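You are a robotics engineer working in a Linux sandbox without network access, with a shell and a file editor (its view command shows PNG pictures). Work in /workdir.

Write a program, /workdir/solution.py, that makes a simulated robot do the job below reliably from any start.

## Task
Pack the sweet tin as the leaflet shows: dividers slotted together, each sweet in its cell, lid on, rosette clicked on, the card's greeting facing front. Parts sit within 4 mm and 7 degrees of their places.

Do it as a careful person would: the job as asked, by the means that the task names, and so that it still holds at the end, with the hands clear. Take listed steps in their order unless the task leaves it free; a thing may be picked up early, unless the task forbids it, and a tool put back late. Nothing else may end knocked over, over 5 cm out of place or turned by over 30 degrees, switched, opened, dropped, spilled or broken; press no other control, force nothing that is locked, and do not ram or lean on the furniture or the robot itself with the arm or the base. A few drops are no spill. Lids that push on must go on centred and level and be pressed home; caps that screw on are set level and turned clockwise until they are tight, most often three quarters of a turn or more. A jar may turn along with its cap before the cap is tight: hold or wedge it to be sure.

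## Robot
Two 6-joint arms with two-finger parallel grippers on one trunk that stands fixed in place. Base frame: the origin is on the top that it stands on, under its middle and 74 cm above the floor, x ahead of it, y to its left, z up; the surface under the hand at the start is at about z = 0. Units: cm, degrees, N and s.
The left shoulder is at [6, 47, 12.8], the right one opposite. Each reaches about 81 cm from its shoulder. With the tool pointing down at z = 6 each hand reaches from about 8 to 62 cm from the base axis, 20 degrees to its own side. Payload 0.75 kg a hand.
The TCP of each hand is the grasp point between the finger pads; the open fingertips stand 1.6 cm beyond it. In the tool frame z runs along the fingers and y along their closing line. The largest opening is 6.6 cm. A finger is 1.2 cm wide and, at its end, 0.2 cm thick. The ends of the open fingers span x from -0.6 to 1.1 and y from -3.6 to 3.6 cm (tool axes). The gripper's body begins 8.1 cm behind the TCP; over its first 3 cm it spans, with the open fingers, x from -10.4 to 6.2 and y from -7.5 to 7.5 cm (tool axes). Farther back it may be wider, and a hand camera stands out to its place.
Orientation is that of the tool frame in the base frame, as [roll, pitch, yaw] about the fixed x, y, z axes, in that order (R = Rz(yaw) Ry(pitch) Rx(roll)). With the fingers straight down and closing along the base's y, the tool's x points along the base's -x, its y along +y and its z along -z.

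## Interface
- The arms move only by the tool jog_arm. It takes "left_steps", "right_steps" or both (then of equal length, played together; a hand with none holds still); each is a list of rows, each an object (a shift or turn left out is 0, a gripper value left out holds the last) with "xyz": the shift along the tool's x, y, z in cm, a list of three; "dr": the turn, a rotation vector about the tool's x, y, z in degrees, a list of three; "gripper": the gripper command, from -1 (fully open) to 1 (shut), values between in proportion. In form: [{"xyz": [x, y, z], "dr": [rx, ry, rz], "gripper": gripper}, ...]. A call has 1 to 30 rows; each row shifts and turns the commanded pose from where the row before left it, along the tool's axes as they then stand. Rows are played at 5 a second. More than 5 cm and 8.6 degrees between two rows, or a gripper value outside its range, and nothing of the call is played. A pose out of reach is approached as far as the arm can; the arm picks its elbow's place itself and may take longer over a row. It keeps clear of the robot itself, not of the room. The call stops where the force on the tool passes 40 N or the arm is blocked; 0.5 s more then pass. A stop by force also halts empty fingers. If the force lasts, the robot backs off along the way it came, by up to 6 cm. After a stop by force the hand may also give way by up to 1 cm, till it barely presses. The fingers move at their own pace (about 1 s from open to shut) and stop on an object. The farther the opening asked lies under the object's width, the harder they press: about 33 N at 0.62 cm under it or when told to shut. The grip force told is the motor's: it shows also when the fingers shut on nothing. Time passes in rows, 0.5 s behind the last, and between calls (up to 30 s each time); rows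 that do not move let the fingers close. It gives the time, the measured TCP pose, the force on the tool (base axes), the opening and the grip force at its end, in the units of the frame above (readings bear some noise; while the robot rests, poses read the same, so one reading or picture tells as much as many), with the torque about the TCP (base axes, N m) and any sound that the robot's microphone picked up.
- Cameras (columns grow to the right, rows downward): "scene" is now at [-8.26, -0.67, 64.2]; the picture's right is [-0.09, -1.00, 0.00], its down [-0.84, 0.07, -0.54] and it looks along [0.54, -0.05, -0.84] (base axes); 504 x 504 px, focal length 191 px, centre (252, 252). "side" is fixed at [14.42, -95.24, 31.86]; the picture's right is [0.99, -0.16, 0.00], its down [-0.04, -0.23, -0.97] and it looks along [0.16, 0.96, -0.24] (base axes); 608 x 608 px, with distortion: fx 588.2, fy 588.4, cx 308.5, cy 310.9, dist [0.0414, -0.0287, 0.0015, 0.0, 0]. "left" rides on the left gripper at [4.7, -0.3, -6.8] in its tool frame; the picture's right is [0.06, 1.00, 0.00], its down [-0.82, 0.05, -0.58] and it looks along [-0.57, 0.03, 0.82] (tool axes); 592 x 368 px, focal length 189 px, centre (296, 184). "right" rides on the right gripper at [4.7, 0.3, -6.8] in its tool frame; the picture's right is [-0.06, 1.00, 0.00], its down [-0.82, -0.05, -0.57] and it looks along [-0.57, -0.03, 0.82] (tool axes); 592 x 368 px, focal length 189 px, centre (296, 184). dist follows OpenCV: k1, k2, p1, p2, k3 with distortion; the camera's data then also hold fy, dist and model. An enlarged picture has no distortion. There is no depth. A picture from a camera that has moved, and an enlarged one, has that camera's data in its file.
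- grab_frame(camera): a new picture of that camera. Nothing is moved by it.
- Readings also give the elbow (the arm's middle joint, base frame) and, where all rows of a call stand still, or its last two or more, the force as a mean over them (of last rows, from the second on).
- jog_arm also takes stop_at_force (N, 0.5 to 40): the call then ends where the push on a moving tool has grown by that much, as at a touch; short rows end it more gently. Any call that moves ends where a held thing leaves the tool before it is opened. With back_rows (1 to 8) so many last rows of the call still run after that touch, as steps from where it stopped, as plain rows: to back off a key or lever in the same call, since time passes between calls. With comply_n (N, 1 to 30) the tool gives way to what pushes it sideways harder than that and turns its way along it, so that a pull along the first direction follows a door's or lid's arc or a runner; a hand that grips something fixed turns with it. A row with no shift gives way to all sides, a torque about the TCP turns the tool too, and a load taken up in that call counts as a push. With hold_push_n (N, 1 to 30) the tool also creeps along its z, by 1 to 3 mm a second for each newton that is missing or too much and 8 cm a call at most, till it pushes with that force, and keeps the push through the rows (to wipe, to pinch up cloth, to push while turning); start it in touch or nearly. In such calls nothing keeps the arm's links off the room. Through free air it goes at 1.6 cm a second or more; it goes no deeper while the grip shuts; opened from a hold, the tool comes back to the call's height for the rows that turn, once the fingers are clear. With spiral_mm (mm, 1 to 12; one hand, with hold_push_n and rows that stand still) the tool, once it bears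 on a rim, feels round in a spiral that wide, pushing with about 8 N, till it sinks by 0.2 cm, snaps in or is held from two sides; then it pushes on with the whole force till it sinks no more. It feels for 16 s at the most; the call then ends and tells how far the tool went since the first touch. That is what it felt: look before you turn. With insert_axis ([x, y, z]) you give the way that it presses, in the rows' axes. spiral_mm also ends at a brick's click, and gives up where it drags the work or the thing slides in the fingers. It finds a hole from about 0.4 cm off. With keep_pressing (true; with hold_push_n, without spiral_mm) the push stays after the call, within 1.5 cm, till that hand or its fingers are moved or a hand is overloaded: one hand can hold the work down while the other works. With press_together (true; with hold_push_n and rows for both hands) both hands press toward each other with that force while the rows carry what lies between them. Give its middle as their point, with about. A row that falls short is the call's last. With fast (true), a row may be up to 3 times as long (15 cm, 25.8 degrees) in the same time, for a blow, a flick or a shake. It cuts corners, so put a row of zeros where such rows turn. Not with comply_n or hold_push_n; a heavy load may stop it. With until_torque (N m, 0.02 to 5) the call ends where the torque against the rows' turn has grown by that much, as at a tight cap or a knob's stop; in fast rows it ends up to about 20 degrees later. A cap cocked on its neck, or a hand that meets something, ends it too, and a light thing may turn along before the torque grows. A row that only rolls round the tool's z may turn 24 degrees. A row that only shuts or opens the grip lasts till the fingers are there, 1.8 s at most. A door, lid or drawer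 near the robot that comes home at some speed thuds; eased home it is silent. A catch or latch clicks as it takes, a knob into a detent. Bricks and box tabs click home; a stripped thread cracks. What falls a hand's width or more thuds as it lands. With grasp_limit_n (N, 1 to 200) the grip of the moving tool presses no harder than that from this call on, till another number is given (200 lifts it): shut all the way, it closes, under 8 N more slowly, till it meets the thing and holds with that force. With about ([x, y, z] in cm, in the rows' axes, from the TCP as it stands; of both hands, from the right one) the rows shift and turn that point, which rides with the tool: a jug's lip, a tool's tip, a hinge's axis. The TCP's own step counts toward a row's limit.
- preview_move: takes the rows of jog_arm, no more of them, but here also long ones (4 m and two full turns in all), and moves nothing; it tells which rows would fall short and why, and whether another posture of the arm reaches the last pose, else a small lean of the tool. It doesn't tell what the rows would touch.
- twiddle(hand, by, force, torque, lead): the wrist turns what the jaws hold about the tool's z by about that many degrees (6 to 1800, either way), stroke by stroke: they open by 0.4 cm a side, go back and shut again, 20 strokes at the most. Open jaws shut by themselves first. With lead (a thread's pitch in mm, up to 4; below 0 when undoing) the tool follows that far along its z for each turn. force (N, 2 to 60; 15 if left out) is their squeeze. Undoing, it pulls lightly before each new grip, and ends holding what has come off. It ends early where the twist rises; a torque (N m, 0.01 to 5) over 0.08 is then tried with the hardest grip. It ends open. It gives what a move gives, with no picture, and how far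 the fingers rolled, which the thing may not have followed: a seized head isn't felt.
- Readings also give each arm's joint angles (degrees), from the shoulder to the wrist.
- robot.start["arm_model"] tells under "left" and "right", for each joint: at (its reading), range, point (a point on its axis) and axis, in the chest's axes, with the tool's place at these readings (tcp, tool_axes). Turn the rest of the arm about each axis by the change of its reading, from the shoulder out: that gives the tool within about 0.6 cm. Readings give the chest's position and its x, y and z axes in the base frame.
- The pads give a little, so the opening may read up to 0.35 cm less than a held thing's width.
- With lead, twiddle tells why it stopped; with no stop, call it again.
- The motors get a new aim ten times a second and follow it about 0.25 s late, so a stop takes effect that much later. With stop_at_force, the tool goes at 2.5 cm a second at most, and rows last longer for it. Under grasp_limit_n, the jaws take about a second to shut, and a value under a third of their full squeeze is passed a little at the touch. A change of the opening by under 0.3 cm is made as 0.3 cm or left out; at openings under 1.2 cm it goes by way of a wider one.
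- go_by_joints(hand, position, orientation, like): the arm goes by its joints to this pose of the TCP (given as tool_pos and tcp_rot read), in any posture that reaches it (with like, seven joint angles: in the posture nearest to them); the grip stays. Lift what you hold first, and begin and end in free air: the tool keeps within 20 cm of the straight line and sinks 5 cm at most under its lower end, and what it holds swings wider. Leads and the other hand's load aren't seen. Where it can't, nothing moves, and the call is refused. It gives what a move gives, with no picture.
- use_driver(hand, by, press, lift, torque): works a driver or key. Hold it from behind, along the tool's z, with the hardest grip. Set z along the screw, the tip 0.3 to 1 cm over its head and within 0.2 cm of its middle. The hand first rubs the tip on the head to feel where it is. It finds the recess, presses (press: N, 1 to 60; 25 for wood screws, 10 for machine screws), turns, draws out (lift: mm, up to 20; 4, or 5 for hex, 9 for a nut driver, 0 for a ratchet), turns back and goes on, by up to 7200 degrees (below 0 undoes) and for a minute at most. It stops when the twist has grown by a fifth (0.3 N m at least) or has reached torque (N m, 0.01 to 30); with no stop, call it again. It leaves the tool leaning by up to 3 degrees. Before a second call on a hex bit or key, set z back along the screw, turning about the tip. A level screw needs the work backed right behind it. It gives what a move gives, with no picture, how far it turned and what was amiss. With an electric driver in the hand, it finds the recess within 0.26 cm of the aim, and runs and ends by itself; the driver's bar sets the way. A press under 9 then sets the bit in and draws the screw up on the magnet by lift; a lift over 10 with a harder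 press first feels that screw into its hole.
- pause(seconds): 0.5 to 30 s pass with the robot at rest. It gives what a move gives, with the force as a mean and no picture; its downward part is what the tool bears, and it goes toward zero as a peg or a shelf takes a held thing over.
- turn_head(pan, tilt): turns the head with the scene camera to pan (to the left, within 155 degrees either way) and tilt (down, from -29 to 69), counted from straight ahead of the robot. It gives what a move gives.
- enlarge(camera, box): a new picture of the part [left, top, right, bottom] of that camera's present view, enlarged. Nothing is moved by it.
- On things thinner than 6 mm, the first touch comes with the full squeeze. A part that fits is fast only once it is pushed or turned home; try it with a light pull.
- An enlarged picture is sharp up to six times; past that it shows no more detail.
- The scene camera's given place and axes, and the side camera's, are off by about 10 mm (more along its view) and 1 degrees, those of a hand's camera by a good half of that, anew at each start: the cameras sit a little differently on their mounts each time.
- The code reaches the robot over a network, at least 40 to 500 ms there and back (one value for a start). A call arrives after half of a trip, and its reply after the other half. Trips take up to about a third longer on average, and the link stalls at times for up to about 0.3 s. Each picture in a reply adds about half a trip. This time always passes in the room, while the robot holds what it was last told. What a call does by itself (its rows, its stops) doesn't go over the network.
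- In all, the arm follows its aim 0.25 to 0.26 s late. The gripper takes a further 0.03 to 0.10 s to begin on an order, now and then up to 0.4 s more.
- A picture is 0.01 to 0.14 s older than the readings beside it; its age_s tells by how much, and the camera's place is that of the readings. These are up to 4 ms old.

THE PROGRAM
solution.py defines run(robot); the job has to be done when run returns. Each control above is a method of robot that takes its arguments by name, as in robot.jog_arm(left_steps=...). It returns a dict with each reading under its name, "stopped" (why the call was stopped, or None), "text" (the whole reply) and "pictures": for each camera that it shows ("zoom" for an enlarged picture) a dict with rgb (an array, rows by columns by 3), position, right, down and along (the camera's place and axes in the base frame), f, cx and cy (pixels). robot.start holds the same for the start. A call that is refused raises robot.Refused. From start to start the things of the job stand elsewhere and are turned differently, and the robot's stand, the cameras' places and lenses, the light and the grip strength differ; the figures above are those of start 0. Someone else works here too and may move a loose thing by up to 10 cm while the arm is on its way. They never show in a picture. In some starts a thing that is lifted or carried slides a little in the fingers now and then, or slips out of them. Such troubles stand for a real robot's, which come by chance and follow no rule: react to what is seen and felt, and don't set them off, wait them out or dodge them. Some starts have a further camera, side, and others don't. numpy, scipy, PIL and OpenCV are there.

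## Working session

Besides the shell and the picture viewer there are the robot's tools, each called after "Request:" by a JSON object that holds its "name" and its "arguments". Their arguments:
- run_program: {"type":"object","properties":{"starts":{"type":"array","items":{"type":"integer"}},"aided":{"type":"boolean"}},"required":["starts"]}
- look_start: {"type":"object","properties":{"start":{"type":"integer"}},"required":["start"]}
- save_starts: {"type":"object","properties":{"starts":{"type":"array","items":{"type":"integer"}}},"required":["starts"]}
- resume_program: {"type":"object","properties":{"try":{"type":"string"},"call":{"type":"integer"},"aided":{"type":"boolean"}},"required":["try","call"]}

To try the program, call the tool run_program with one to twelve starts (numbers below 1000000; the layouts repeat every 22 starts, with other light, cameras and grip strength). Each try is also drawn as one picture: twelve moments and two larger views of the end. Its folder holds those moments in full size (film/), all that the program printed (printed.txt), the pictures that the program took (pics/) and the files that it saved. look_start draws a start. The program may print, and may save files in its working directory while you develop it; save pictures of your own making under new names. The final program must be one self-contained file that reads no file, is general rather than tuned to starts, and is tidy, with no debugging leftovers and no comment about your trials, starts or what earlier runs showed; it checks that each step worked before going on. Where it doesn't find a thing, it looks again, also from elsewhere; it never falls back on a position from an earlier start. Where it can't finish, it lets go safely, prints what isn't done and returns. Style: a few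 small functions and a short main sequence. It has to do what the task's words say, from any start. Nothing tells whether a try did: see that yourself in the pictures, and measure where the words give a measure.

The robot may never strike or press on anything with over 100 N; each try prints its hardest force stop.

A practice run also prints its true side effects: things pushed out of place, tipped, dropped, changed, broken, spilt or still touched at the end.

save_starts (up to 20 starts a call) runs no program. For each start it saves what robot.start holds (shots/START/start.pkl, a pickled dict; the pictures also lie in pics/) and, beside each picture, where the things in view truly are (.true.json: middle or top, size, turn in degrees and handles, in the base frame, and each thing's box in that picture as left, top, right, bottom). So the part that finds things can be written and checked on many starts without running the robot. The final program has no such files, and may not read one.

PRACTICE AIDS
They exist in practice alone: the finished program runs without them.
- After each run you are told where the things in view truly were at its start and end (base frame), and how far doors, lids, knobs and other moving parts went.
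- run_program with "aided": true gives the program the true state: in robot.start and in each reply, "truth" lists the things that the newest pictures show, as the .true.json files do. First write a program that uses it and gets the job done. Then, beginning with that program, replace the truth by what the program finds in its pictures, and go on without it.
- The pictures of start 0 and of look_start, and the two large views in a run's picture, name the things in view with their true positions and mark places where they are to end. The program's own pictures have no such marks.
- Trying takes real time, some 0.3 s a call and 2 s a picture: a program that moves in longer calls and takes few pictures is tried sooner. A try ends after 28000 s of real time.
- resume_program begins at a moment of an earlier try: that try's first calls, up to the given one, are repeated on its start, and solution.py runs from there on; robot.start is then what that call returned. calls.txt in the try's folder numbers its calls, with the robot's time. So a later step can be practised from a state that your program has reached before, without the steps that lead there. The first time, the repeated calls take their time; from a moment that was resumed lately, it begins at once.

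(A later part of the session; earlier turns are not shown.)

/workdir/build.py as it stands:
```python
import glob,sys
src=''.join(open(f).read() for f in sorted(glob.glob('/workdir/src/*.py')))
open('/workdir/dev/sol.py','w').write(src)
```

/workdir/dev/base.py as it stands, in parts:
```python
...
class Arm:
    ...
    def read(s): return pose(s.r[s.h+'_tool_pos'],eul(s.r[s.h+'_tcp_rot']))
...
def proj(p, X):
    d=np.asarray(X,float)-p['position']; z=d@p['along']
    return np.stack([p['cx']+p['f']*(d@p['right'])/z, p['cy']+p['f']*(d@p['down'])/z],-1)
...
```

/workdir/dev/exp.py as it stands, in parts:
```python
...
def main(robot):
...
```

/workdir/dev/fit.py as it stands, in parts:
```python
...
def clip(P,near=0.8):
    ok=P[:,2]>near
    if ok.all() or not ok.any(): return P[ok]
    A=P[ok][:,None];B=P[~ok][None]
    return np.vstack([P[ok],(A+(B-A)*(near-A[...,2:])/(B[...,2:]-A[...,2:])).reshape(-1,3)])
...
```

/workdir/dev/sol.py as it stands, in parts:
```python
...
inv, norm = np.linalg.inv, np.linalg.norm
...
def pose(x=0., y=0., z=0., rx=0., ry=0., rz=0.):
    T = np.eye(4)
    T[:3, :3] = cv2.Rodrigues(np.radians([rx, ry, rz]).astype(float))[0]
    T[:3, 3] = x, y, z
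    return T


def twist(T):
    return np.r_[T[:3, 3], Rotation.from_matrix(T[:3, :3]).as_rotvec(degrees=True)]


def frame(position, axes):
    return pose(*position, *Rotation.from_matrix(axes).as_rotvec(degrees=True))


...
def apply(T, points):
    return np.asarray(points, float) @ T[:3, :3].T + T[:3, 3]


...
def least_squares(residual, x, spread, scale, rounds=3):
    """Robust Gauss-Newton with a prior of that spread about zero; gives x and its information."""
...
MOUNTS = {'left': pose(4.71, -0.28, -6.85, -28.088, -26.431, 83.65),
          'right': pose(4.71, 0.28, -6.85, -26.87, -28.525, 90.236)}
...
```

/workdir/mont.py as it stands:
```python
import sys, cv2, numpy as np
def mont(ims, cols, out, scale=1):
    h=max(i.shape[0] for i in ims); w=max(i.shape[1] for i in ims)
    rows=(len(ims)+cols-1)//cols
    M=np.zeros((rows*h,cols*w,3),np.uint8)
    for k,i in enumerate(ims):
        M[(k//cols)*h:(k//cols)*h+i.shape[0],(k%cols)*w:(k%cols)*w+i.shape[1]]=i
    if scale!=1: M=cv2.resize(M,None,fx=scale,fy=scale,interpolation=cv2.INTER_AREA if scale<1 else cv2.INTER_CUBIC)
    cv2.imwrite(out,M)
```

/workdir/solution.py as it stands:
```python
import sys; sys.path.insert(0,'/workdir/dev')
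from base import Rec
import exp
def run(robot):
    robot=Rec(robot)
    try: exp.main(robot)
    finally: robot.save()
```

```bash
cd /workdir
cat > t9.py <<'E'
import sys; sys.path.insert(0,'dev')
from base import *
import json
np.set_printoptions(precision=2,suppress=True,linewidth=200)
ims=[]
for n in range(22):
    s=pickle.load(open(f'shots/{n}/start.pkl','rb'))
    tin=[t for t in json.load(open(f'shots/{n}/pics/000_scene.true.json'))['things'] if 'tin' in t['name']]
    out=[]
    for c in ('scene','left','right'):
        p=s['pictures'][c]; im=p['rgb'].astype(float)
        X=np.array([[x,y,0] for x in np.arange(10,30,.5) for y in np.arange(-9,9,.5)]) if c=='scene' else np.array([[x,y,0] for x in np.arange(52,60,.5) for y in np.arange(-20,20,.5)])
        X2=np.array([[tin[0]['centre'][0]+x,tin[0]['centre'][1]+y,0.2] for x in np.arange(-4,5,.5) for y in np.arange(-5,5,.5)])
        for Y in (X,X2)[c!='scene':]:
            uv=proj(p,Y).round().astype(int); ok=(uv>=0).all(1)&(uv<im.shape[1::-1]).all(1); C=im[uv[ok,1],uv[ok,0]]; C=C[C.max(1)>80]
            m=np.median(C,0) if len(C)>10 else np.ones(3); out+=['%s %3d %.2f %.2f |'%(c[0],m[1],m[0]/m[1],m[2]/m[1])]
    print(n,*out)
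    ims.append(s['pictures']['left']['rgb'][::2,::2,::-1])
from mont import mont
mont(ims[:20],5,'v/a.png')
E
python t9.py
```

```text
0 s 155 0.90 0.90 | s 217 1.03 0.88 | l 234 0.98 0.93 | r 239 1.00 0.90 |
1 s 158 0.87 0.90 | s 223 0.99 0.88 | l 221 0.96 0.93 | r 224 0.99 0.90 |
2 s 155 0.94 0.90 | s 197 1.06 0.87 | l 218 1.02 0.89 | r 210 0.99 0.92 |
3 s 127 0.91 0.90 | s 181 1.04 0.88 | l 222 1.01 0.89 | r 240 1.01 0.87 |
4 s 148 0.90 0.89 | s 220 1.04 0.87 | l 227 1.01 0.93 | r 254 0.99 0.93 |
5 s 143 0.90 0.92 | s 199 1.03 0.89 | l 201 1.00 0.92 | r 208 0.96 0.93 |
6 s 156 0.86 0.96 | s 227 0.99 0.93 | l 228 1.00 0.92 | r 221 0.98 0.92 |
7 s 117 0.92 0.89 | s 169 1.05 0.87 | l 218 1.02 0.89 | r 248 1.03 0.87 |
8 s 152 0.84 0.95 | s 205 0.96 0.93 | l 185 1.02 0.89 | r 227 1.01 0.92 |
9 s 150 0.89 0.92 | s 209 1.01 0.89 | l 224 1.02 0.88 | r 210 0.94 0.94 |
10 s 132 0.86 0.94 | s 193 0.99 0.92 | l 244 0.98 0.92 | r 221 0.98 0.93 |
11 s 165 0.85 0.94 | s 222 0.98 0.91 | l 222 1.02 0.90 | r 220 1.00 0.91 |
12 s 142 0.87 0.91 | s 187 1.01 0.89 | l 199 1.01 0.89 | r 246 1.01 0.88 |
13 s 140 0.88 0.91 | s 197 1.01 0.90 | l 198 1.07 0.88 | r   1 1.00 1.00 |
14 s 139 0.88 0.94 | s 193 1.01 0.91 | l 243 1.01 0.91 | r   1 1.00 1.00 |
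15 s 153 0.89 0.90 | s 210 1.01 0.89 | l 240 1.00 0.90 | r 213 1.04 0.87 |
16 s 156 0.88 0.93 | s 215 1.00 0.91 | l 239 0.99 0.92 | r 253 1.00 0.91 |
17 s 139 0.88 0.91 | s 191 1.01 0.89 | l 192 1.03 0.90 | r 255 1.00 1.00 |
18 s 152 0.89 0.89 | s 218 1.01 0.88 | l 219 1.03 0.89 | r 197 1.00 0.90 |
19 s 155 0.85 0.95 | s 208 0.98 0.92 | l 191 0.98 0.92 | r 209 0.99 0.92 |
20 s 136 0.87 0.91 | s 193 1.00 0.89 | l 254 1.00 0.92 | r 227 0.96 0.94 |
21 s 171 0.87 0.93 | s 240 1.00 0.91 | l 213 1.02 0.89 | r 216 1.00 0.88 |
```

View /workdir/v/a.png

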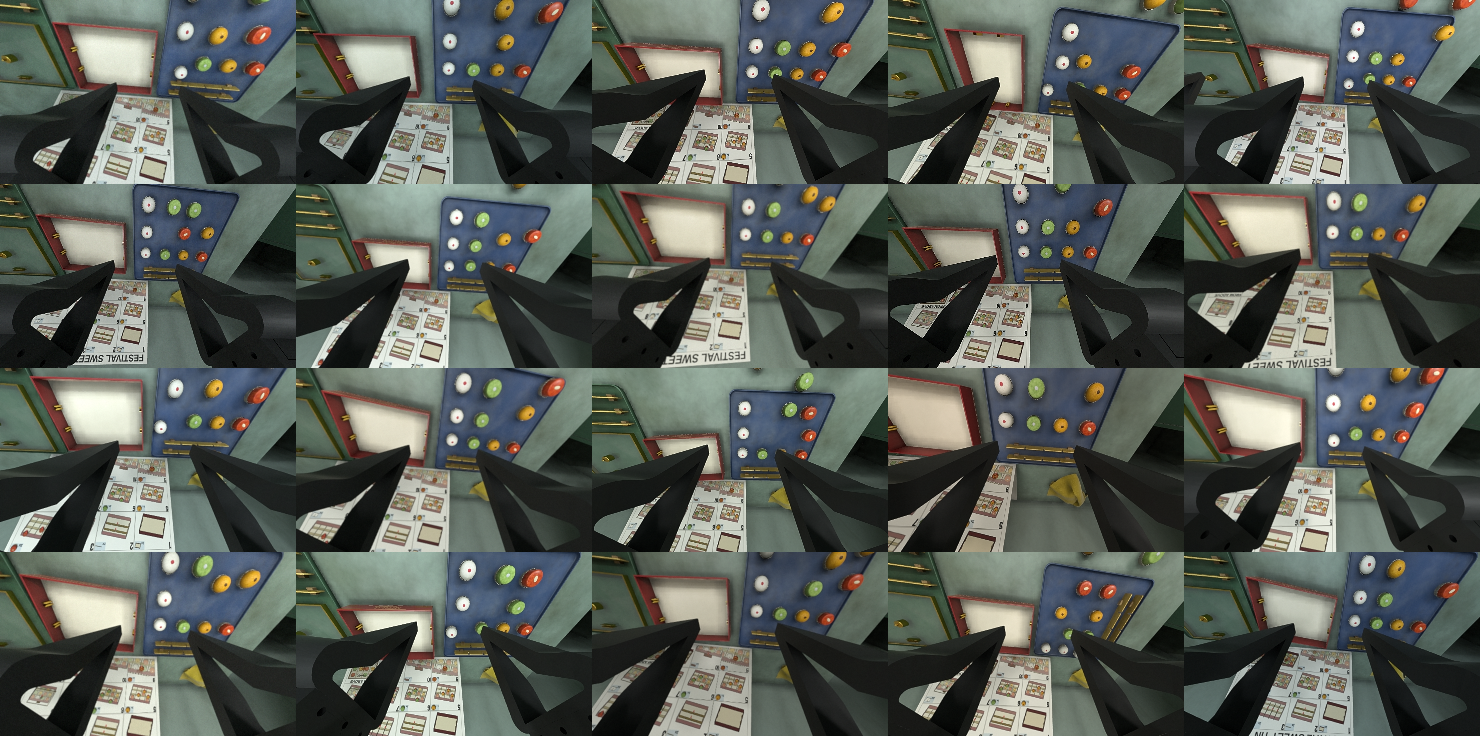

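```bash
cd /workdir; cat t6.py; python -c "
import pickle
log=pickle.load(open('runs/006_start7/log.pkl','rb'))
print([(i,n,{a:b for a,b in k.items() if a in('camera','box')}) for i,(n,k,r,_) in enumerate(log) if n=='enlarge'])"; cat runs/006_start7/solution.py
```

```text
import sys; sys.path.insert(0,'dev')
from base import *; from fit import *; from mont import mont
np.set_printoptions(precision=3,suppress=True,linewidth=190)
M0={'left':move(np.array([4.71,-0.28,-6.85,-28.088,-26.431,83.65])),'right':move(np.array([4.71,0.28,-6.85,-26.87,-28.525,90.236]))}
p0=np.array([1.3,1.6, 0.6,0.12, 0.0,-0.6,0.0, -1.6,0.0,1.6,1.6,1.6])
def poly(p,w,s):
    P=np.array([[p[0],p[1],-1.6],[p[2],p[3],p[9]],[p[2],p[4],p[10]],[p[5],p[6],p[11]],[p[7],p[8],-2.4]]); P[:,1]=s*(P[:,1]+w/2); return P
def samples(v,p,w,T):
    out=[]
    for s in (-1,1):
        P=poly(p,w,s); uv=v.px(tr(T,P))
        for e in (0,2,3):
            d=uv[e+1]-uv[e]; L=np.linalg.norm(d); n=np.array([d[1],-d[0]])/L; n*=np.sign(n@(uv[e]-uv.mean(0)))
            for t in np.linspace(0.08,0.92,int(min(L/5,30))+2): out.append((s,e,t,*n))
    return np.array(out)
def pts(S,p,w):
    PP=np.array([poly(p,w,-1),poly(p,w,1)]); k=(S[:,0]>0).astype(int); e=S[:,1].astype(int); t=S[:,2:3]
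    return PP[k,e]*(1-t)+PP[k,e+1]*t
def darkscore(C): return (62-C.max(-1))/(C.max(-1)+40)
G=[]
for st in (7,9,10):
  log=pickle.load(open(f'runs/006_start{st}/log.pkl','rb'))
  for h in M0:
    V=[]
    for n,k,r,note in log:
        if 'time' in r: last=r
        if n=='grab_frame': full=r
        if n=='enlarge' and k['camera']==h and last[h+'_grip_width']>1.5:
            V+=[(View(full['pictures'][h]),last[h+'_grip_width']),(View(r['pictures']['zoom']),last[h+'_grip_width'])]
    G.append((h,V))
z=np.zeros(12+6*len(G))
for reach in (25,16,10,6,4,3,2,1.5):
    data=[]
    for g,(h,V) in enumerate(G):
        T=inv(M0[h]@move(z[12+6*g:18+6*g]))
        for v,w in V:
            if v.f>200 and reach>6: continue
            S=samples(v,p0+z[:12],w,T); uv=v.px(tr(T,pts(S,p0+z[:12],w))); ok=(uv>5).all(1)&(uv<[586,362]).all(1); S=S[ok];uv=uv[ok]
            off=find_edges(v,uv,S[:,3:],darkscore,reach*(2 if v.f>200 else 1)); ok=np.isfinite(off)
            data.append((g,h,v,w,S[ok],((uv*S[:,3:]).sum(1)+off)[ok]))
    fun=lambda z:np.concatenate([(v.px(tr(inv(M0[h]@move(z[12+6*g:18+6*g])),pts(S,p0+z[:12],w)))*S[:,3:]).sum(1)-d for g,h,v,w,S,d in data])
    z,A=solve(fun,z,reach*.5,np.r_[np.ones(9)*.5,.05,.05,.05,np.tile([.5,.5,.5,.6,.6,.6],len(G))],3); r=fun(z)
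    print(reach,p0+z[:12],len(r),(abs(r)<1).sum(),np.sqrt(np.mean(r[abs(r)<1]**2)))
print(z[12:].reshape(-1,6))
[(5, 'enlarge', {'camera': 'scene', 'box': [217, 206, 301, 290]}), (97, 'enlarge', {'camera': 'left', 'box': [206, 120, 386, 232]}), (100, 'enlarge', {'camera': 'left', 'box': [206, 120, 386, 232]}), (103, 'enlarge', {'camera': 'left', 'box': [206, 120, 386, 232]}), (106, 'enlarge', {'camera': 'left', 'box': [206, 120, 386, 232]}), (109, 'enlarge', {'camera': 'left', 'box': [206, 120, 386, 232]}), (203, 'enlarge', {'camera': 'right', 'box': [206, 120, 386, 232]}), (206, 'enlarge', {'camera': 'right', 'box': [206, 120, 386, 232]}), (209, 'enlarge', {'camera': 'right', 'box': [206, 120, 386, 232]}), (212, 'enlarge', {'camera': 'right', 'box': [206, 120, 386, 232]}), (215, 'enlarge', {'camera': 'right', 'box': [206, 120, 386, 232]})]
import sys; sys.path.insert(0,'/workdir/dev')
from base import *
def run(robot):
    robot=Rec(robot)
    try: main(robot)
    finally: robot.save()
def main(robot):
    L=Arm(robot,'left'); R=Arm(robot,'right')
    tin=[t for t in robot.start['truth'] if t['name']=='sweet tin'][0]; c=np.array(tin['centre'])
    L.go(pose([30,42,25],down())); R.go(pose([30,-42,25],down()))
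    robot.turn_head(pan=0,tilt=55)
    p=robot.grab_frame(camera='scene')['pictures']['scene']
    zoom(robot,'scene',p,c,84)
    rng=np.random.default_rng(1)
    for A,sg in ((L,1),(R,-1)):
        n=0
        while n<22:
            P=np.array([rng.uniform(18,40),sg*rng.uniform(-3,28),rng.uniform(15,25)])
            yaw=np.degrees(np.arctan2(c[1]-P[1],c[0]-P[0]))+rng.uniform(-50,50)
            if abs(yaw)>120: continue
            T=pose(P,down(yaw)@rotv(np.radians([rng.uniform(-12,12),rng.uniform(-12,25),0])))
            w=P-T[:3,2]*20-[6,47*sg,12.8]
            if np.linalg.norm(w)>58.5: continue
            try: A.go(T)
            except robot.Refused as e: print(e); continue
            for j in range(2):
                T=T@pose(rng.normal(0,0.5,3),rotv(rng.normal(0,0.02,3)))
                A.jog(T)
            robot.grab_frame(camera=A.h); n+=1
        A.go(pose([c[0]-2,sg*8,13],down(-90*sg)))
        for g in (-1,-0.3,0.4,0.85,1):
            A.grip(g); robot.grab_frame(camera=A.h)
            robot.enlarge(camera=A.h,box=[206,120,386,232])
        A.grip(-1)
        A.go(pose([30,42*sg,25],down()))
```

```bash
cd /workdir; cat > src/c_vision.py <<'E'


# ---------------------------------------------------------------- seeing

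class View:
    """A picture and the place of its camera."""

    def __init__(self, picture, place):
        self.rgb, self.f, self.place = picture['rgb'].astype(np.float32), picture['f'], place
        self.centre = np.array([picture['cx'], picture['cy']]) - 0.5
        self.size = np.array(self.rgb.shape[1::-1])

    def project(self, points):
        """Pixels of points given in the camera's frame."""
        return self.centre + self.f * points[..., :2] / np.maximum(points[..., 2:], 0.3)

    def pixels(self, points):
        return self.project(apply(inv(self.place), points))

    def colours(self, pixels):
        pixels = pixels.astype(np.float32)
        return cv2.remap(self.rgb, pixels[..., 0], pixels[..., 1], cv2.INTER_LINEAR)


def read_place(picture):
    return frame(picture['position'], np.transpose([picture['right'], picture['down'], picture['along']]))


def box(xs, ys, zs):
    return np.array([[x, y, z] for x in xs for y in ys for z in zs], float)


def rings(*radii_and_heights):
    turn = np.linspace(0, 2 * np.pi, 28, endpoint=False)
    return np.vstack([np.c_[r * np.cos(turn), r * np.sin(turn), 0 * turn + z] for r, z in radii_and_heights])


def in_front(points, near=0.8):
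    """The corners of a convex body, cut off just before the lens."""
    ahead = points[:, 2] > near
    a, b = points[ahead][:, None], points[~ahead][None]
    cuts = a + (b - a) * (near - a[..., 2:]) / (b[..., 2:] - a[..., 2:])
    return np.vstack([points[ahead], cuts.reshape(-1, 3)])


def outline(view, parts, T, covers=()):
    """Points (in the thing's frame) and outward normals along the silhouette of convex parts at T.

    What lies behind covers (convex bodies in the room) is left out."""
    to_camera = inv(view.place) @ T
    bodies = [apply(to_camera, p) for p in parts] + [apply(inv(view.place), c) for c in covers]
    hulls, points, normals, owners = [], [np.zeros((0, 3))], [np.zeros((0, 2))], []
    for k, corners in enumerate(map(in_front, bodies)):
        if len(corners) < 3:
            continue
        corners = corners[cv2.convexHull(view.project(corners).astype(np.float32), returnPoints=False)[:, 0]]
        start = view.project(corners)
        side = np.roll(start, -1, 0) - start
        length = norm(side, axis=1) + 1e-9
        normal = side[:, ::-1] * [1, -1] / length[:, None]
        hulls.append((k, normal, (start * normal).sum(1)))
        if k < len(parts):
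            run = np.r_[0, np.cumsum(length)]
            at = np.arange(1.5, run[-1], 3)
            e = np.searchsorted(run, at) - 1
            a, b, t = corners[e], np.roll(corners, -1, 0)[e], ((at - run[e]) / length[e])[:, None]
            wa, wb = (1 - t) / a[:, 2:], t / b[:, 2:]
            points.append((a * wa + b * wb) / (wa + wb))
            normals.append(normal[e])
            owners += [k] * len(e)
    points, normals, owners = np.vstack(points), np.vstack(normals), np.array(owners)
    pixels = view.project(points)
    free = ((pixels > 4) & (pixels < view.size - 5)).all(1)
    for k, normal, level in hulls:
        free[free] = (owners[free] == k) | (((pixels + normals)[free] @ normal.T - level).max(1) > 1)
    return apply(inv(to_camera), points[free]), normals[free]


def robot_black(rgb):
    return (rgb.max(-1) < 58) & (np.ptp(rgb, axis=-1) < 11)


def find_edges(view, pixels, normals, colour, reach):
    """How far along each normal that colour ends (NaN if not within reach), and if the robot hides it."""
    steps = np.arange(-reach - 3.5, reach + 3.6, 0.5)
    rgb = view.colours(pixels[:, None] + normals[:, None] * steps[:, None])
    score, rows = colour(rgb), np.arange(len(pixels))
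    fall = np.where((score[:, :-6] > 0) & (score[:, 6:] < 0), score[:, :-6] - score[:, 6:], 0)
    merit = np.minimum(fall, 0.6 * fall.max(1, keepdims=True)) * (1.5 - abs(steps[3:-3]) / (reach + 2))
    at = np.argmax(merit + 0.05 * fall, 1) + 3
    for _ in range(2):
        at = np.clip(at, 4, len(steps) - 5)
        window = rgb[rows[:, None], at[:, None] + np.arange(-4, 5)]
        contrast = window[:, :1] - window[:, -1:]
        share = ((window - window[:, -1:]) * contrast).sum(2) / ((contrast ** 2).sum(2) + 1e-6)
        offset = steps[at] - 2.25 + 0.5 * np.clip(share, 0, 1).sum(1)
        at = np.round(2 * (offset - steps[0])).astype(int)
    found, hidden = fall.max(1) > 0, np.zeros(len(pixels), bool)
    if colour is not finger_black:
        hidden = np.where(found, robot_black(window[:, -1]), robot_black(rgb[:, len(steps) // 2]))
    return np.where(found & ~hidden, offset, np.nan), hidden


class Fit:
    """The pose near guess at which a thing's silhouette lies best on the pictures.

    spread is the doubt about the guess (cm and degrees, in the thing's frame), slack how far (cm)
    edges are looked for at first; quality is the share of the silhouette in sight that was found."""

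    def __init__(self, views, thing, guess, spread, slack=1., covers=()):
        x, spread = np.zeros(6), np.maximum(spread, 1e-3) * 3.
        self.pose, self.quality, self.seen, self.doubt = guess, 0., 0, spread
        for share in (1, 0.6, 0.35, 0.2, 0.1, 0, 0):
            edges, self.seen = [], 0
            for view in views:
                eye = (inv(self.pose) @ view.place)[:3, 3]
                points, normals = outline(view, thing.parts(eye), self.pose, covers)
                used = thing.shows(points)
                if used.any():
                    points, normals = points[used], normals[used]
                    reach = np.clip(round(share * slack * view.f / norm(eye)), 2, 60)
                    pixels = view.pixels(apply(self.pose, points))
                    offset, hidden = find_edges(view, pixels, normals, thing.colour, reach)
                    found = np.isfinite(offset)
                    level = (pixels * normals).sum(1) + offset
                    edges.append((view, points[found], normals[found], level[found], reach / 2))
                    self.seen += (~hidden).sum()
            if sum(len(e[1]) for e in edges) < 8:
                self.quality = 0.
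                return

            def misses(x):
                return np.concatenate([(view.pixels(apply(guess @ pose(*x), points)) * normals).sum(1) - level
                                       for view, points, normals, level, _ in edges])

            scale = np.concatenate([np.full(len(e[1]), e[4]) for e in edges])
            x, information = least_squares(misses, x, spread, scale)
            self.pose = guess @ pose(*x)
        self.edges, self.misses = edges, misses(x)
        self.quality = (abs(self.misses) < 1.3).sum() / self.seen
        self.doubt = np.sqrt(np.diag(inv(information + np.diag(1 / spread ** 2))))


def colour_map(views, colour, middle, half, height, cell):
    """Seen from above, at that height: 1 where that colour shows, -1 where another does, else 0."""
    xs, ys = (np.arange(m - h, m + h, cell) for m, h in zip(middle, half))
    points = np.stack([*np.meshgrid(xs, ys), np.full((len(ys), len(xs)), height)], -1)
    marks = np.zeros(points.shape[:2], np.float32)
    for view in views:
        rgb = view.colours(view.pixels(points))
        shown = ~robot_black(rgb)
        marks[shown] = np.sign(colour(rgb))[shown]
    return points, marks


def search(views, thing, middle, half, avoid=(), cell=0.2, most=8):
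    """Poses in a region, the likeliest first, at which the thing's colour fills its footprint."""
    margin = thing.extent[0] / 2 + 2
    points, marks = colour_map(views, thing.colour, middle, np.add(half, margin), thing.map_height, cell)
    for T, extent in avoid:
        marks[(abs(apply(inv(T), points)[..., :2]) < np.divide(extent, 2)).all(-1)] = -1
    span = np.arange(-int(margin / cell), int(margin / cell) + 1) * cell
    grid = np.stack([*np.meshgrid(span, span), np.zeros((len(span), len(span)))], -1)
    yaws = np.arange(0, 180, 3) if thing.extent[0] != thing.extent[1] else [0]
    scores = []
    for yaw in yaws:
        inside, around = thing.footprint(apply(pose(rz=-yaw), grid))
        kernel = (inside / inside.sum() - around / around.sum()) / 2
        scores.append(cv2.filter2D(marks, -1, kernel.astype(np.float32), borderType=cv2.BORDER_CONSTANT))
    best, turn = np.max(scores, 0), np.argmax(scores, 0)
    best[(abs(points[..., :2] - middle) > half).any(-1)] = 0
    found = []
    while len(found) < most and best.max() > 0.25:
        at = np.unravel_index(best.argmax(), best.shape)
        found.append(pose(*points[at][:2], thing.rest_height, rz=yaws[turn[at]]))
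        best[(abs(apply(inv(found[-1]), points)[..., :2]) < np.maximum(np.divide(thing.extent, 2), 2)).all(-1)] = 0
    return found
E
cat > src/d_things.py <<'E'


# ---------------------------------------------------------------- the things of the job

def finger_black(rgb):
    return (62 - rgb.max(-1)) / (rgb.max(-1) + 40)


class Thing:
    """Colour and shape of a thing, in a frame at the middle of its underside with x along it."""
    rest_height = 0.

    def shows(self, points):
        """Which points of the silhouette can be told by colour."""
        return np.ones(len(points), bool)

    def footprint(self, points):
        """Where, seen from above, the thing's colour is to be and where not."""
        beyond = (abs(points[..., :2]) - np.divide(self.extent, 2)).max(-1)
        return abs(beyond + 0.15) < 0.3, abs(abs(beyond) - 1.6) < 0.4


class Fingers(Thing):
    colour = staticmethod(finger_black)

    def __init__(self, opening):
        self.opening = opening

    def parts(self, eye):
        blade = np.array([[1.517, 1.639, -1.6], [0.901, 0.18, 1.6], [0.901, 0, 1.61], [-0.082, 0, 1.59],
                          [-1.545, 0.4, -2.4]]) + [0, self.opening / 2, 0]
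        return [blade, blade * [1, -1, 1]]

    def shows(self, points):
        return points[:, 2] > -1.5


class Tin(Thing):
    name, extent, height, floor, wall, map_height = 'tin', (22.6, 17.1), 4.17, 0.2, 0.29, 4.

    @staticmethod
    def colour(rgb):
        return (rgb[..., 0] - 1.25 * rgb[..., 1] - 2) / (rgb.sum(-1) + 30)

    def parts(self, eye):
        (x, y), walls = np.divide(self.extent, 2), []
        for s in (-1, 1):
            walls += [box([s * x, s * (x - self.wall)], [-y, y], [self.floor * (s * eye[0] < x), self.height]),
                      box([-x, x], [s * y, s * (y - self.wall)], [self.floor * (s * eye[1] < y), self.height])]
        return walls


TIN = Tin()
FREE, ON_TABLE = (2, 2, 2, 5, 5, 5), (2, 2, 0.1, 0.3, 0.3, 5)
E
cat > dev/dbg.py <<'E'
from sol import *
import pickle, json, glob, sys
sys.path.insert(0,'/workdir')
from mont import mont
np.set_printoptions(precision=2,suppress=True,linewidth=180)
def bgr(view,scale=1): return cv2.resize(np.clip(view.rgb[...,::-1],0,255).astype(np.uint8),None,fx=scale,fy=scale,interpolation=cv2.INTER_CUBIC)
def dot(im,p,c,scale,r=1): cv2.circle(im,tuple(np.round((p+.5)*scale-.5).astype(int).tolist()),r,c,-1)
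def draw(view,fit=None,scale=1,im=None):
    if im is None: im=bgr(view,scale)
    k=0
    for v,P,N,l,_ in getattr(fit,'edges',[]):
        r=fit.misses[k:k+len(P)]; k+=len(P)
        if v is view:
            for p,e in zip(view.pixels(apply(fit.pose,P)),r): dot(im,p,(0,255,0) if abs(e)<.6 else (255,255,0) if e>0 else (255,0,255),scale,0 if scale<2 else 1)
    return im
def draw_model(view,thing,T,scale=1,im=None,c=(255,0,0)):
    if im is None: im=bgr(view,scale)
    P,N=outline(view,thing.parts((inv(T)@view.place)[:3,3]),T)
    for p in view.pixels(apply(T,P)): dot(im,p,c,scale,0 if scale<2 else 1)
    return im
def truth(n):
    T={}
    for f in glob.glob(f'/workdir/shots/{n%22}/pics/*.true.json'):
        for t in json.load(open(f))['things']: T[(t['name'],tuple(t['centre']))]=t
    return list(T.values())
def load(run): return pickle.load(open(glob.glob(f'/workdir/runs/{run}*/log.pkl')[0],'rb'))
E
python build.py; cat > t10.py <<'E'
import sys; sys.path.insert(0,'dev')
from dbg import *
import time
ims=[]
for n in (2,3,8,9,13,18):
    log=load(f'007_start{n}'); P=[list(r['pictures'].values())[0] for k,_,r,_ in log if k in('grab_frame','enlarge')]
    V=[View(p,read_place(p)) for p in P]; t=time.time()
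    c=search(V[:1],TIN,(30,0),(22,25),cell=.3); t1=time.time()-t
    f=Fit(V[1:],TIN,c[0],FREE,1.5)
    tt=[t for t in truth(n) if 'tin' in t['name']][0]
    print(n,[twist(x)[[0,1,5]] for x in c],round(t1,2),round(time.time()-t,2),twist(f.pose),round(f.quality,2),f.seen,f.doubt,tt['centre'],tt['yaw'])
    ims.append(draw(V[2],f))
mont(ims,3,'v/a.png')
E
python t10.py
```

```text
2 [array([44.8, -5.6, 90. ])] 0.27 0.32 [44.05 -5.56  1.25 -0.32 -0.28 90.38] 0.86 439 [0.01 0.05 0.05 0.08 0.14 0.1 ] [43.6, -5.3, 2.3] -90.0
3 [array([39.7,  1.3,  3. ]), array([40.3, 18.1,  3. ])] 0.28 0.34 [40.81  1.42 -0.19  0.45 -0.36  2.24] 0.85 441 [0.04 0.01 0.05 0.15 0.08 0.07] [40.2, 1.2, 2.3] 3.0
8 [array([41.5,  0.1, 87. ])] 0.24 0.29 [41.65 -0.03  0.49 -1.7   0.02 88.67] 0.72 454 [0.01 0.05 0.05 0.08 0.17 0.12] [42.7, 1.1, 2.3] -91.0
9 [array([39.1, -3.2, 90. ])] 0.24 0.3 [37.96 -3.25  2.07 -0.57 -0.46 91.09] 0.88 472 [0.01 0.04 0.05 0.08 0.14 0.09] [37.0, -2.7, 2.3] -89.0
13 [array([40.3,  5.8, 87. ])] 0.24 0.3 [41.58  6.03 -0.54  0.87 -0.06 87.73] 0.89 440 [0.01 0.04 0.05 0.08 0.14 0.1 ] [43.0, 5.7, 2.3] -92.0
18 [array([42.4, -0.5, 90. ])] 0.29 0.34 [42.65 -0.57  1.04 -0.84 -0.37 89.25] 0.89 435 [0.01 0.05 0.05 0.08 0.13 0.1 ] [42.4, 1.3, 2.3] -90.0
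```

View /workdir/v/a.png

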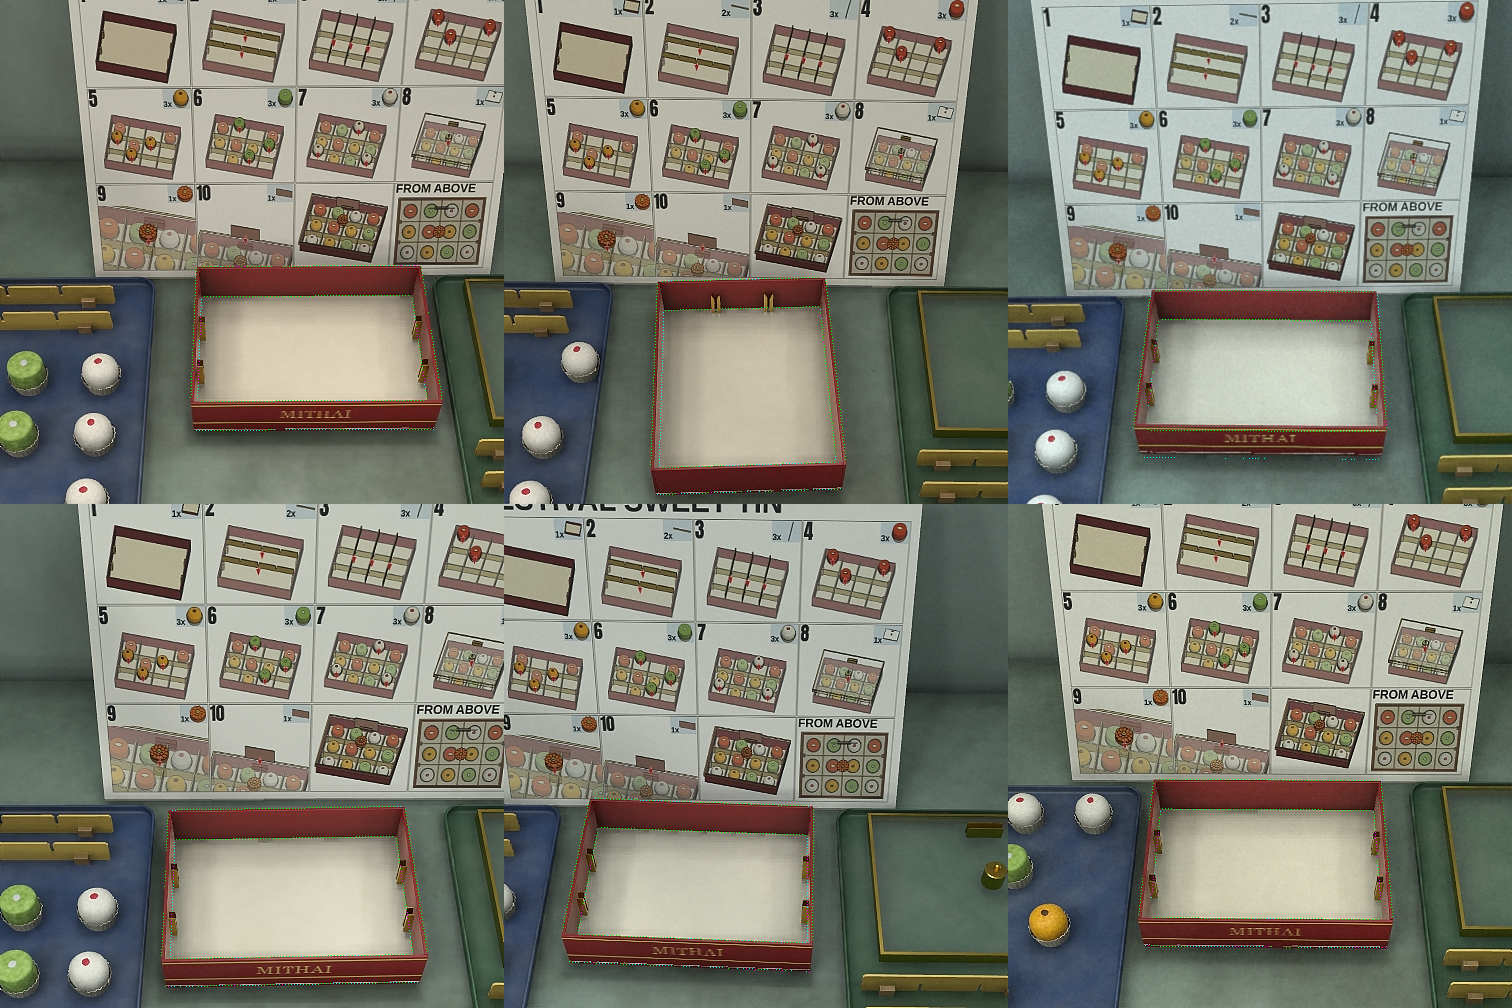

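```bash
cd /workdir; python - <<'E'
s=open('src/d_things.py').read()
s=s.replace("""        return walls

""","""        return walls

    def shows(self, points):
        return points[:, 2] > 0.1

""")
open('src/d_things.py','w').write(s)
E
python build.py; python t10.py; python t6.py | tail -6; cat > t11.py <<'E'
import sys; sys.path.insert(0,'dev')
from dbg import *
for st in (7,9,10):
  log=load(f'006_start{st}')
  for h in MOUNTS:
    for n,k,r,note in log:
        if 'time' in r: last=r
        if n=='grab_frame': full=r
        if n=='enlarge' and k['camera']==h and last[h+'_grip_width']>1.5:
            V=[View(full['pictures'][h],MOUNTS[h]),View(r['pictures']['zoom'],MOUNTS[h])]
            f=Fit(V,Fingers(last[h+'_grip_width']),np.eye(4),(.5,.5,.5,.15,.15,.15),1.2)
            print(st,h,last[h+'_grip_width'],twist(inv(MOUNTS[h])@inv(f.pose)@MOUNTS[h]),round(f.quality,2),f.seen,f.doubt)
E
python t11.py
```

```text
2 [array([44.8, -5.6, 90. ])] 0.29 0.35 [43.97 -5.55  1.31 -0.28 -0.37 90.41] 0.88 363 [0.01 0.05 0.05 0.08 0.14 0.1 ] [43.6, -5.3, 2.3] -90.0
3 [array([39.7,  1.3,  3. ]), array([40.3, 18.1,  3. ])] 0.23 0.28 [40.7   1.43 -0.11  0.58 -0.57  2.26] 0.85 391 [0.05 0.01 0.06 0.15 0.08 0.07] [40.2, 1.2, 2.3] 3.0
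8 [array([41.5,  0.1, 87. ])] 0.23 0.28 [41.65 -0.03  0.5  -1.7   0.04 88.67] 0.84 385 [0.01 0.05 0.06 0.08 0.17 0.12] [42.7, 1.1, 2.3] -91.0
9 [array([39.1, -3.2, 90. ])] 0.23 0.28 [37.88 -3.24  2.15 -0.51 -0.6  91.14] 0.88 389 [0.01 0.04 0.05 0.08 0.14 0.09] [37.0, -2.7, 2.3] -89.0
13 [array([40.3,  5.8, 87. ])] 0.23 0.27 [41.5   6.02 -0.48  0.74 -0.1  87.67] 0.9 378 [0.01 0.05 0.05 0.08 0.14 0.1 ] [43.0, 5.7, 2.3] -92.0
18 [array([42.4, -0.5, 90. ])] 0.23 0.27 [42.59 -0.56  1.09 -0.85 -0.37 89.26] 0.88 362 [0.01 0.05 0.05 0.08 0.13 0.1 ] [42.4, 1.3, 2.3] -90.0
[[-0.008  0.012 -0.884 -0.214 -0.126 -0.17 ]
 [ 0.293  0.433  0.052 -0.214 -0.312  0.33 ]
 [-0.212  0.658  0.125 -0.243  0.03  -0.004]
 [-0.254  0.253 -0.091  0.219  0.218  0.265]
 [-0.725 -0.174  0.724 -0.005  0.502  0.206]
 [-0.078 -0.067  0.293  0.197 -0.292 -0.295]]
7 left 6.59 [-0.01  0.03 -0.92 -0.18 -0.12 -0.17] 0.89 323 [0.   0.   0.01 0.11 0.14 0.08]
7 left 4.29 [-0.05  0.03 -0.91 -0.13  0.1  -0.2 ] 0.98 365 [0.   0.   0.01 0.1  0.09 0.08]
7 left 1.98 [-0.05  0.   -0.8  -0.13  0.16 -0.33] 0.9 367 [0.01 0.   0.02 0.12 0.09 0.16]
7 right 6.59 [ 0.3   0.43  0.03 -0.25 -0.36  0.34] 0.96 334 [0.   0.   0.01 0.09 0.1  0.06]
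7 right 4.29 [ 0.31  0.45  0.02 -0.19 -0.41  0.34] 0.91 379 [0.   0.   0.01 0.08 0.09 0.06]
7 right 1.98 [ 0.33  0.44  0.07 -0.18 -0.58  0.39] 0.86 402 [0.   0.   0.01 0.09 0.07 0.09]
9 left 6.6 [-0.21  0.66  0.1  -0.29  0.02 -0.01] 0.99 331 [0.   0.   0.01 0.08 0.1  0.05]
9 left 4.3 [-0.24  0.68  0.1  -0.16  0.17 -0.  ] 0.99 377 [0.   0.   0.01 0.08 0.09 0.05]
9 left 2.01 [-0.23  0.71  0.02 -0.07  0.14 -0.05] 0.97 396 [0.   0.   0.01 0.09 0.07 0.07]
9 right 6.6 [-0.11  0.53 -0.25  1.28 -0.4   1.31] 0.61 322 [0.01 0.02 0.03 0.19 0.2  0.32]
9 right 4.3 [-0.21  0.28 -0.12  0.32 -0.05  0.3 ] 0.89 377 [0.   0.   0.01 0.09 0.1  0.08]
9 right 2.01 [-0.18  0.3  -0.23  0.32 -0.26  0.45] 0.94 390 [0.01 0.   0.01 0.1  0.08 0.11]
10 left 6.6 [-0.75 -0.17  0.71 -0.05  0.6   0.19] 1.0 300 [0.   0.   0.01 0.11 0.14 0.08]
10 left 4.3 [-0.75 -0.17  0.7  -0.04  0.66  0.16] 0.97 396 [0.   0.   0.01 0.08 0.08 0.07]
10 left 2.0 [-0.32 -0.37  1.46  0.06 -1.5   1.65] 0.81 447 [0.   0.   0.01 0.12 0.07 0.14]
10 right 6.6 [-0.05 -0.07  0.27  0.1  -0.43 -0.3 ] 0.99 323 [0.   0.   0.   0.1  0.11 0.07]
10 right 4.3 [-0.03 -0.05  0.25  0.22 -0.56 -0.25] 0.86 391 [0.   0.   0.01 0.12 0.11 0.08]
10 right 2.0 [-0.   -0.04  0.21  0.24 -0.77 -0.12] 0.93 421 [0.01 0.   0.01 0.11 0.07 0.13]
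```

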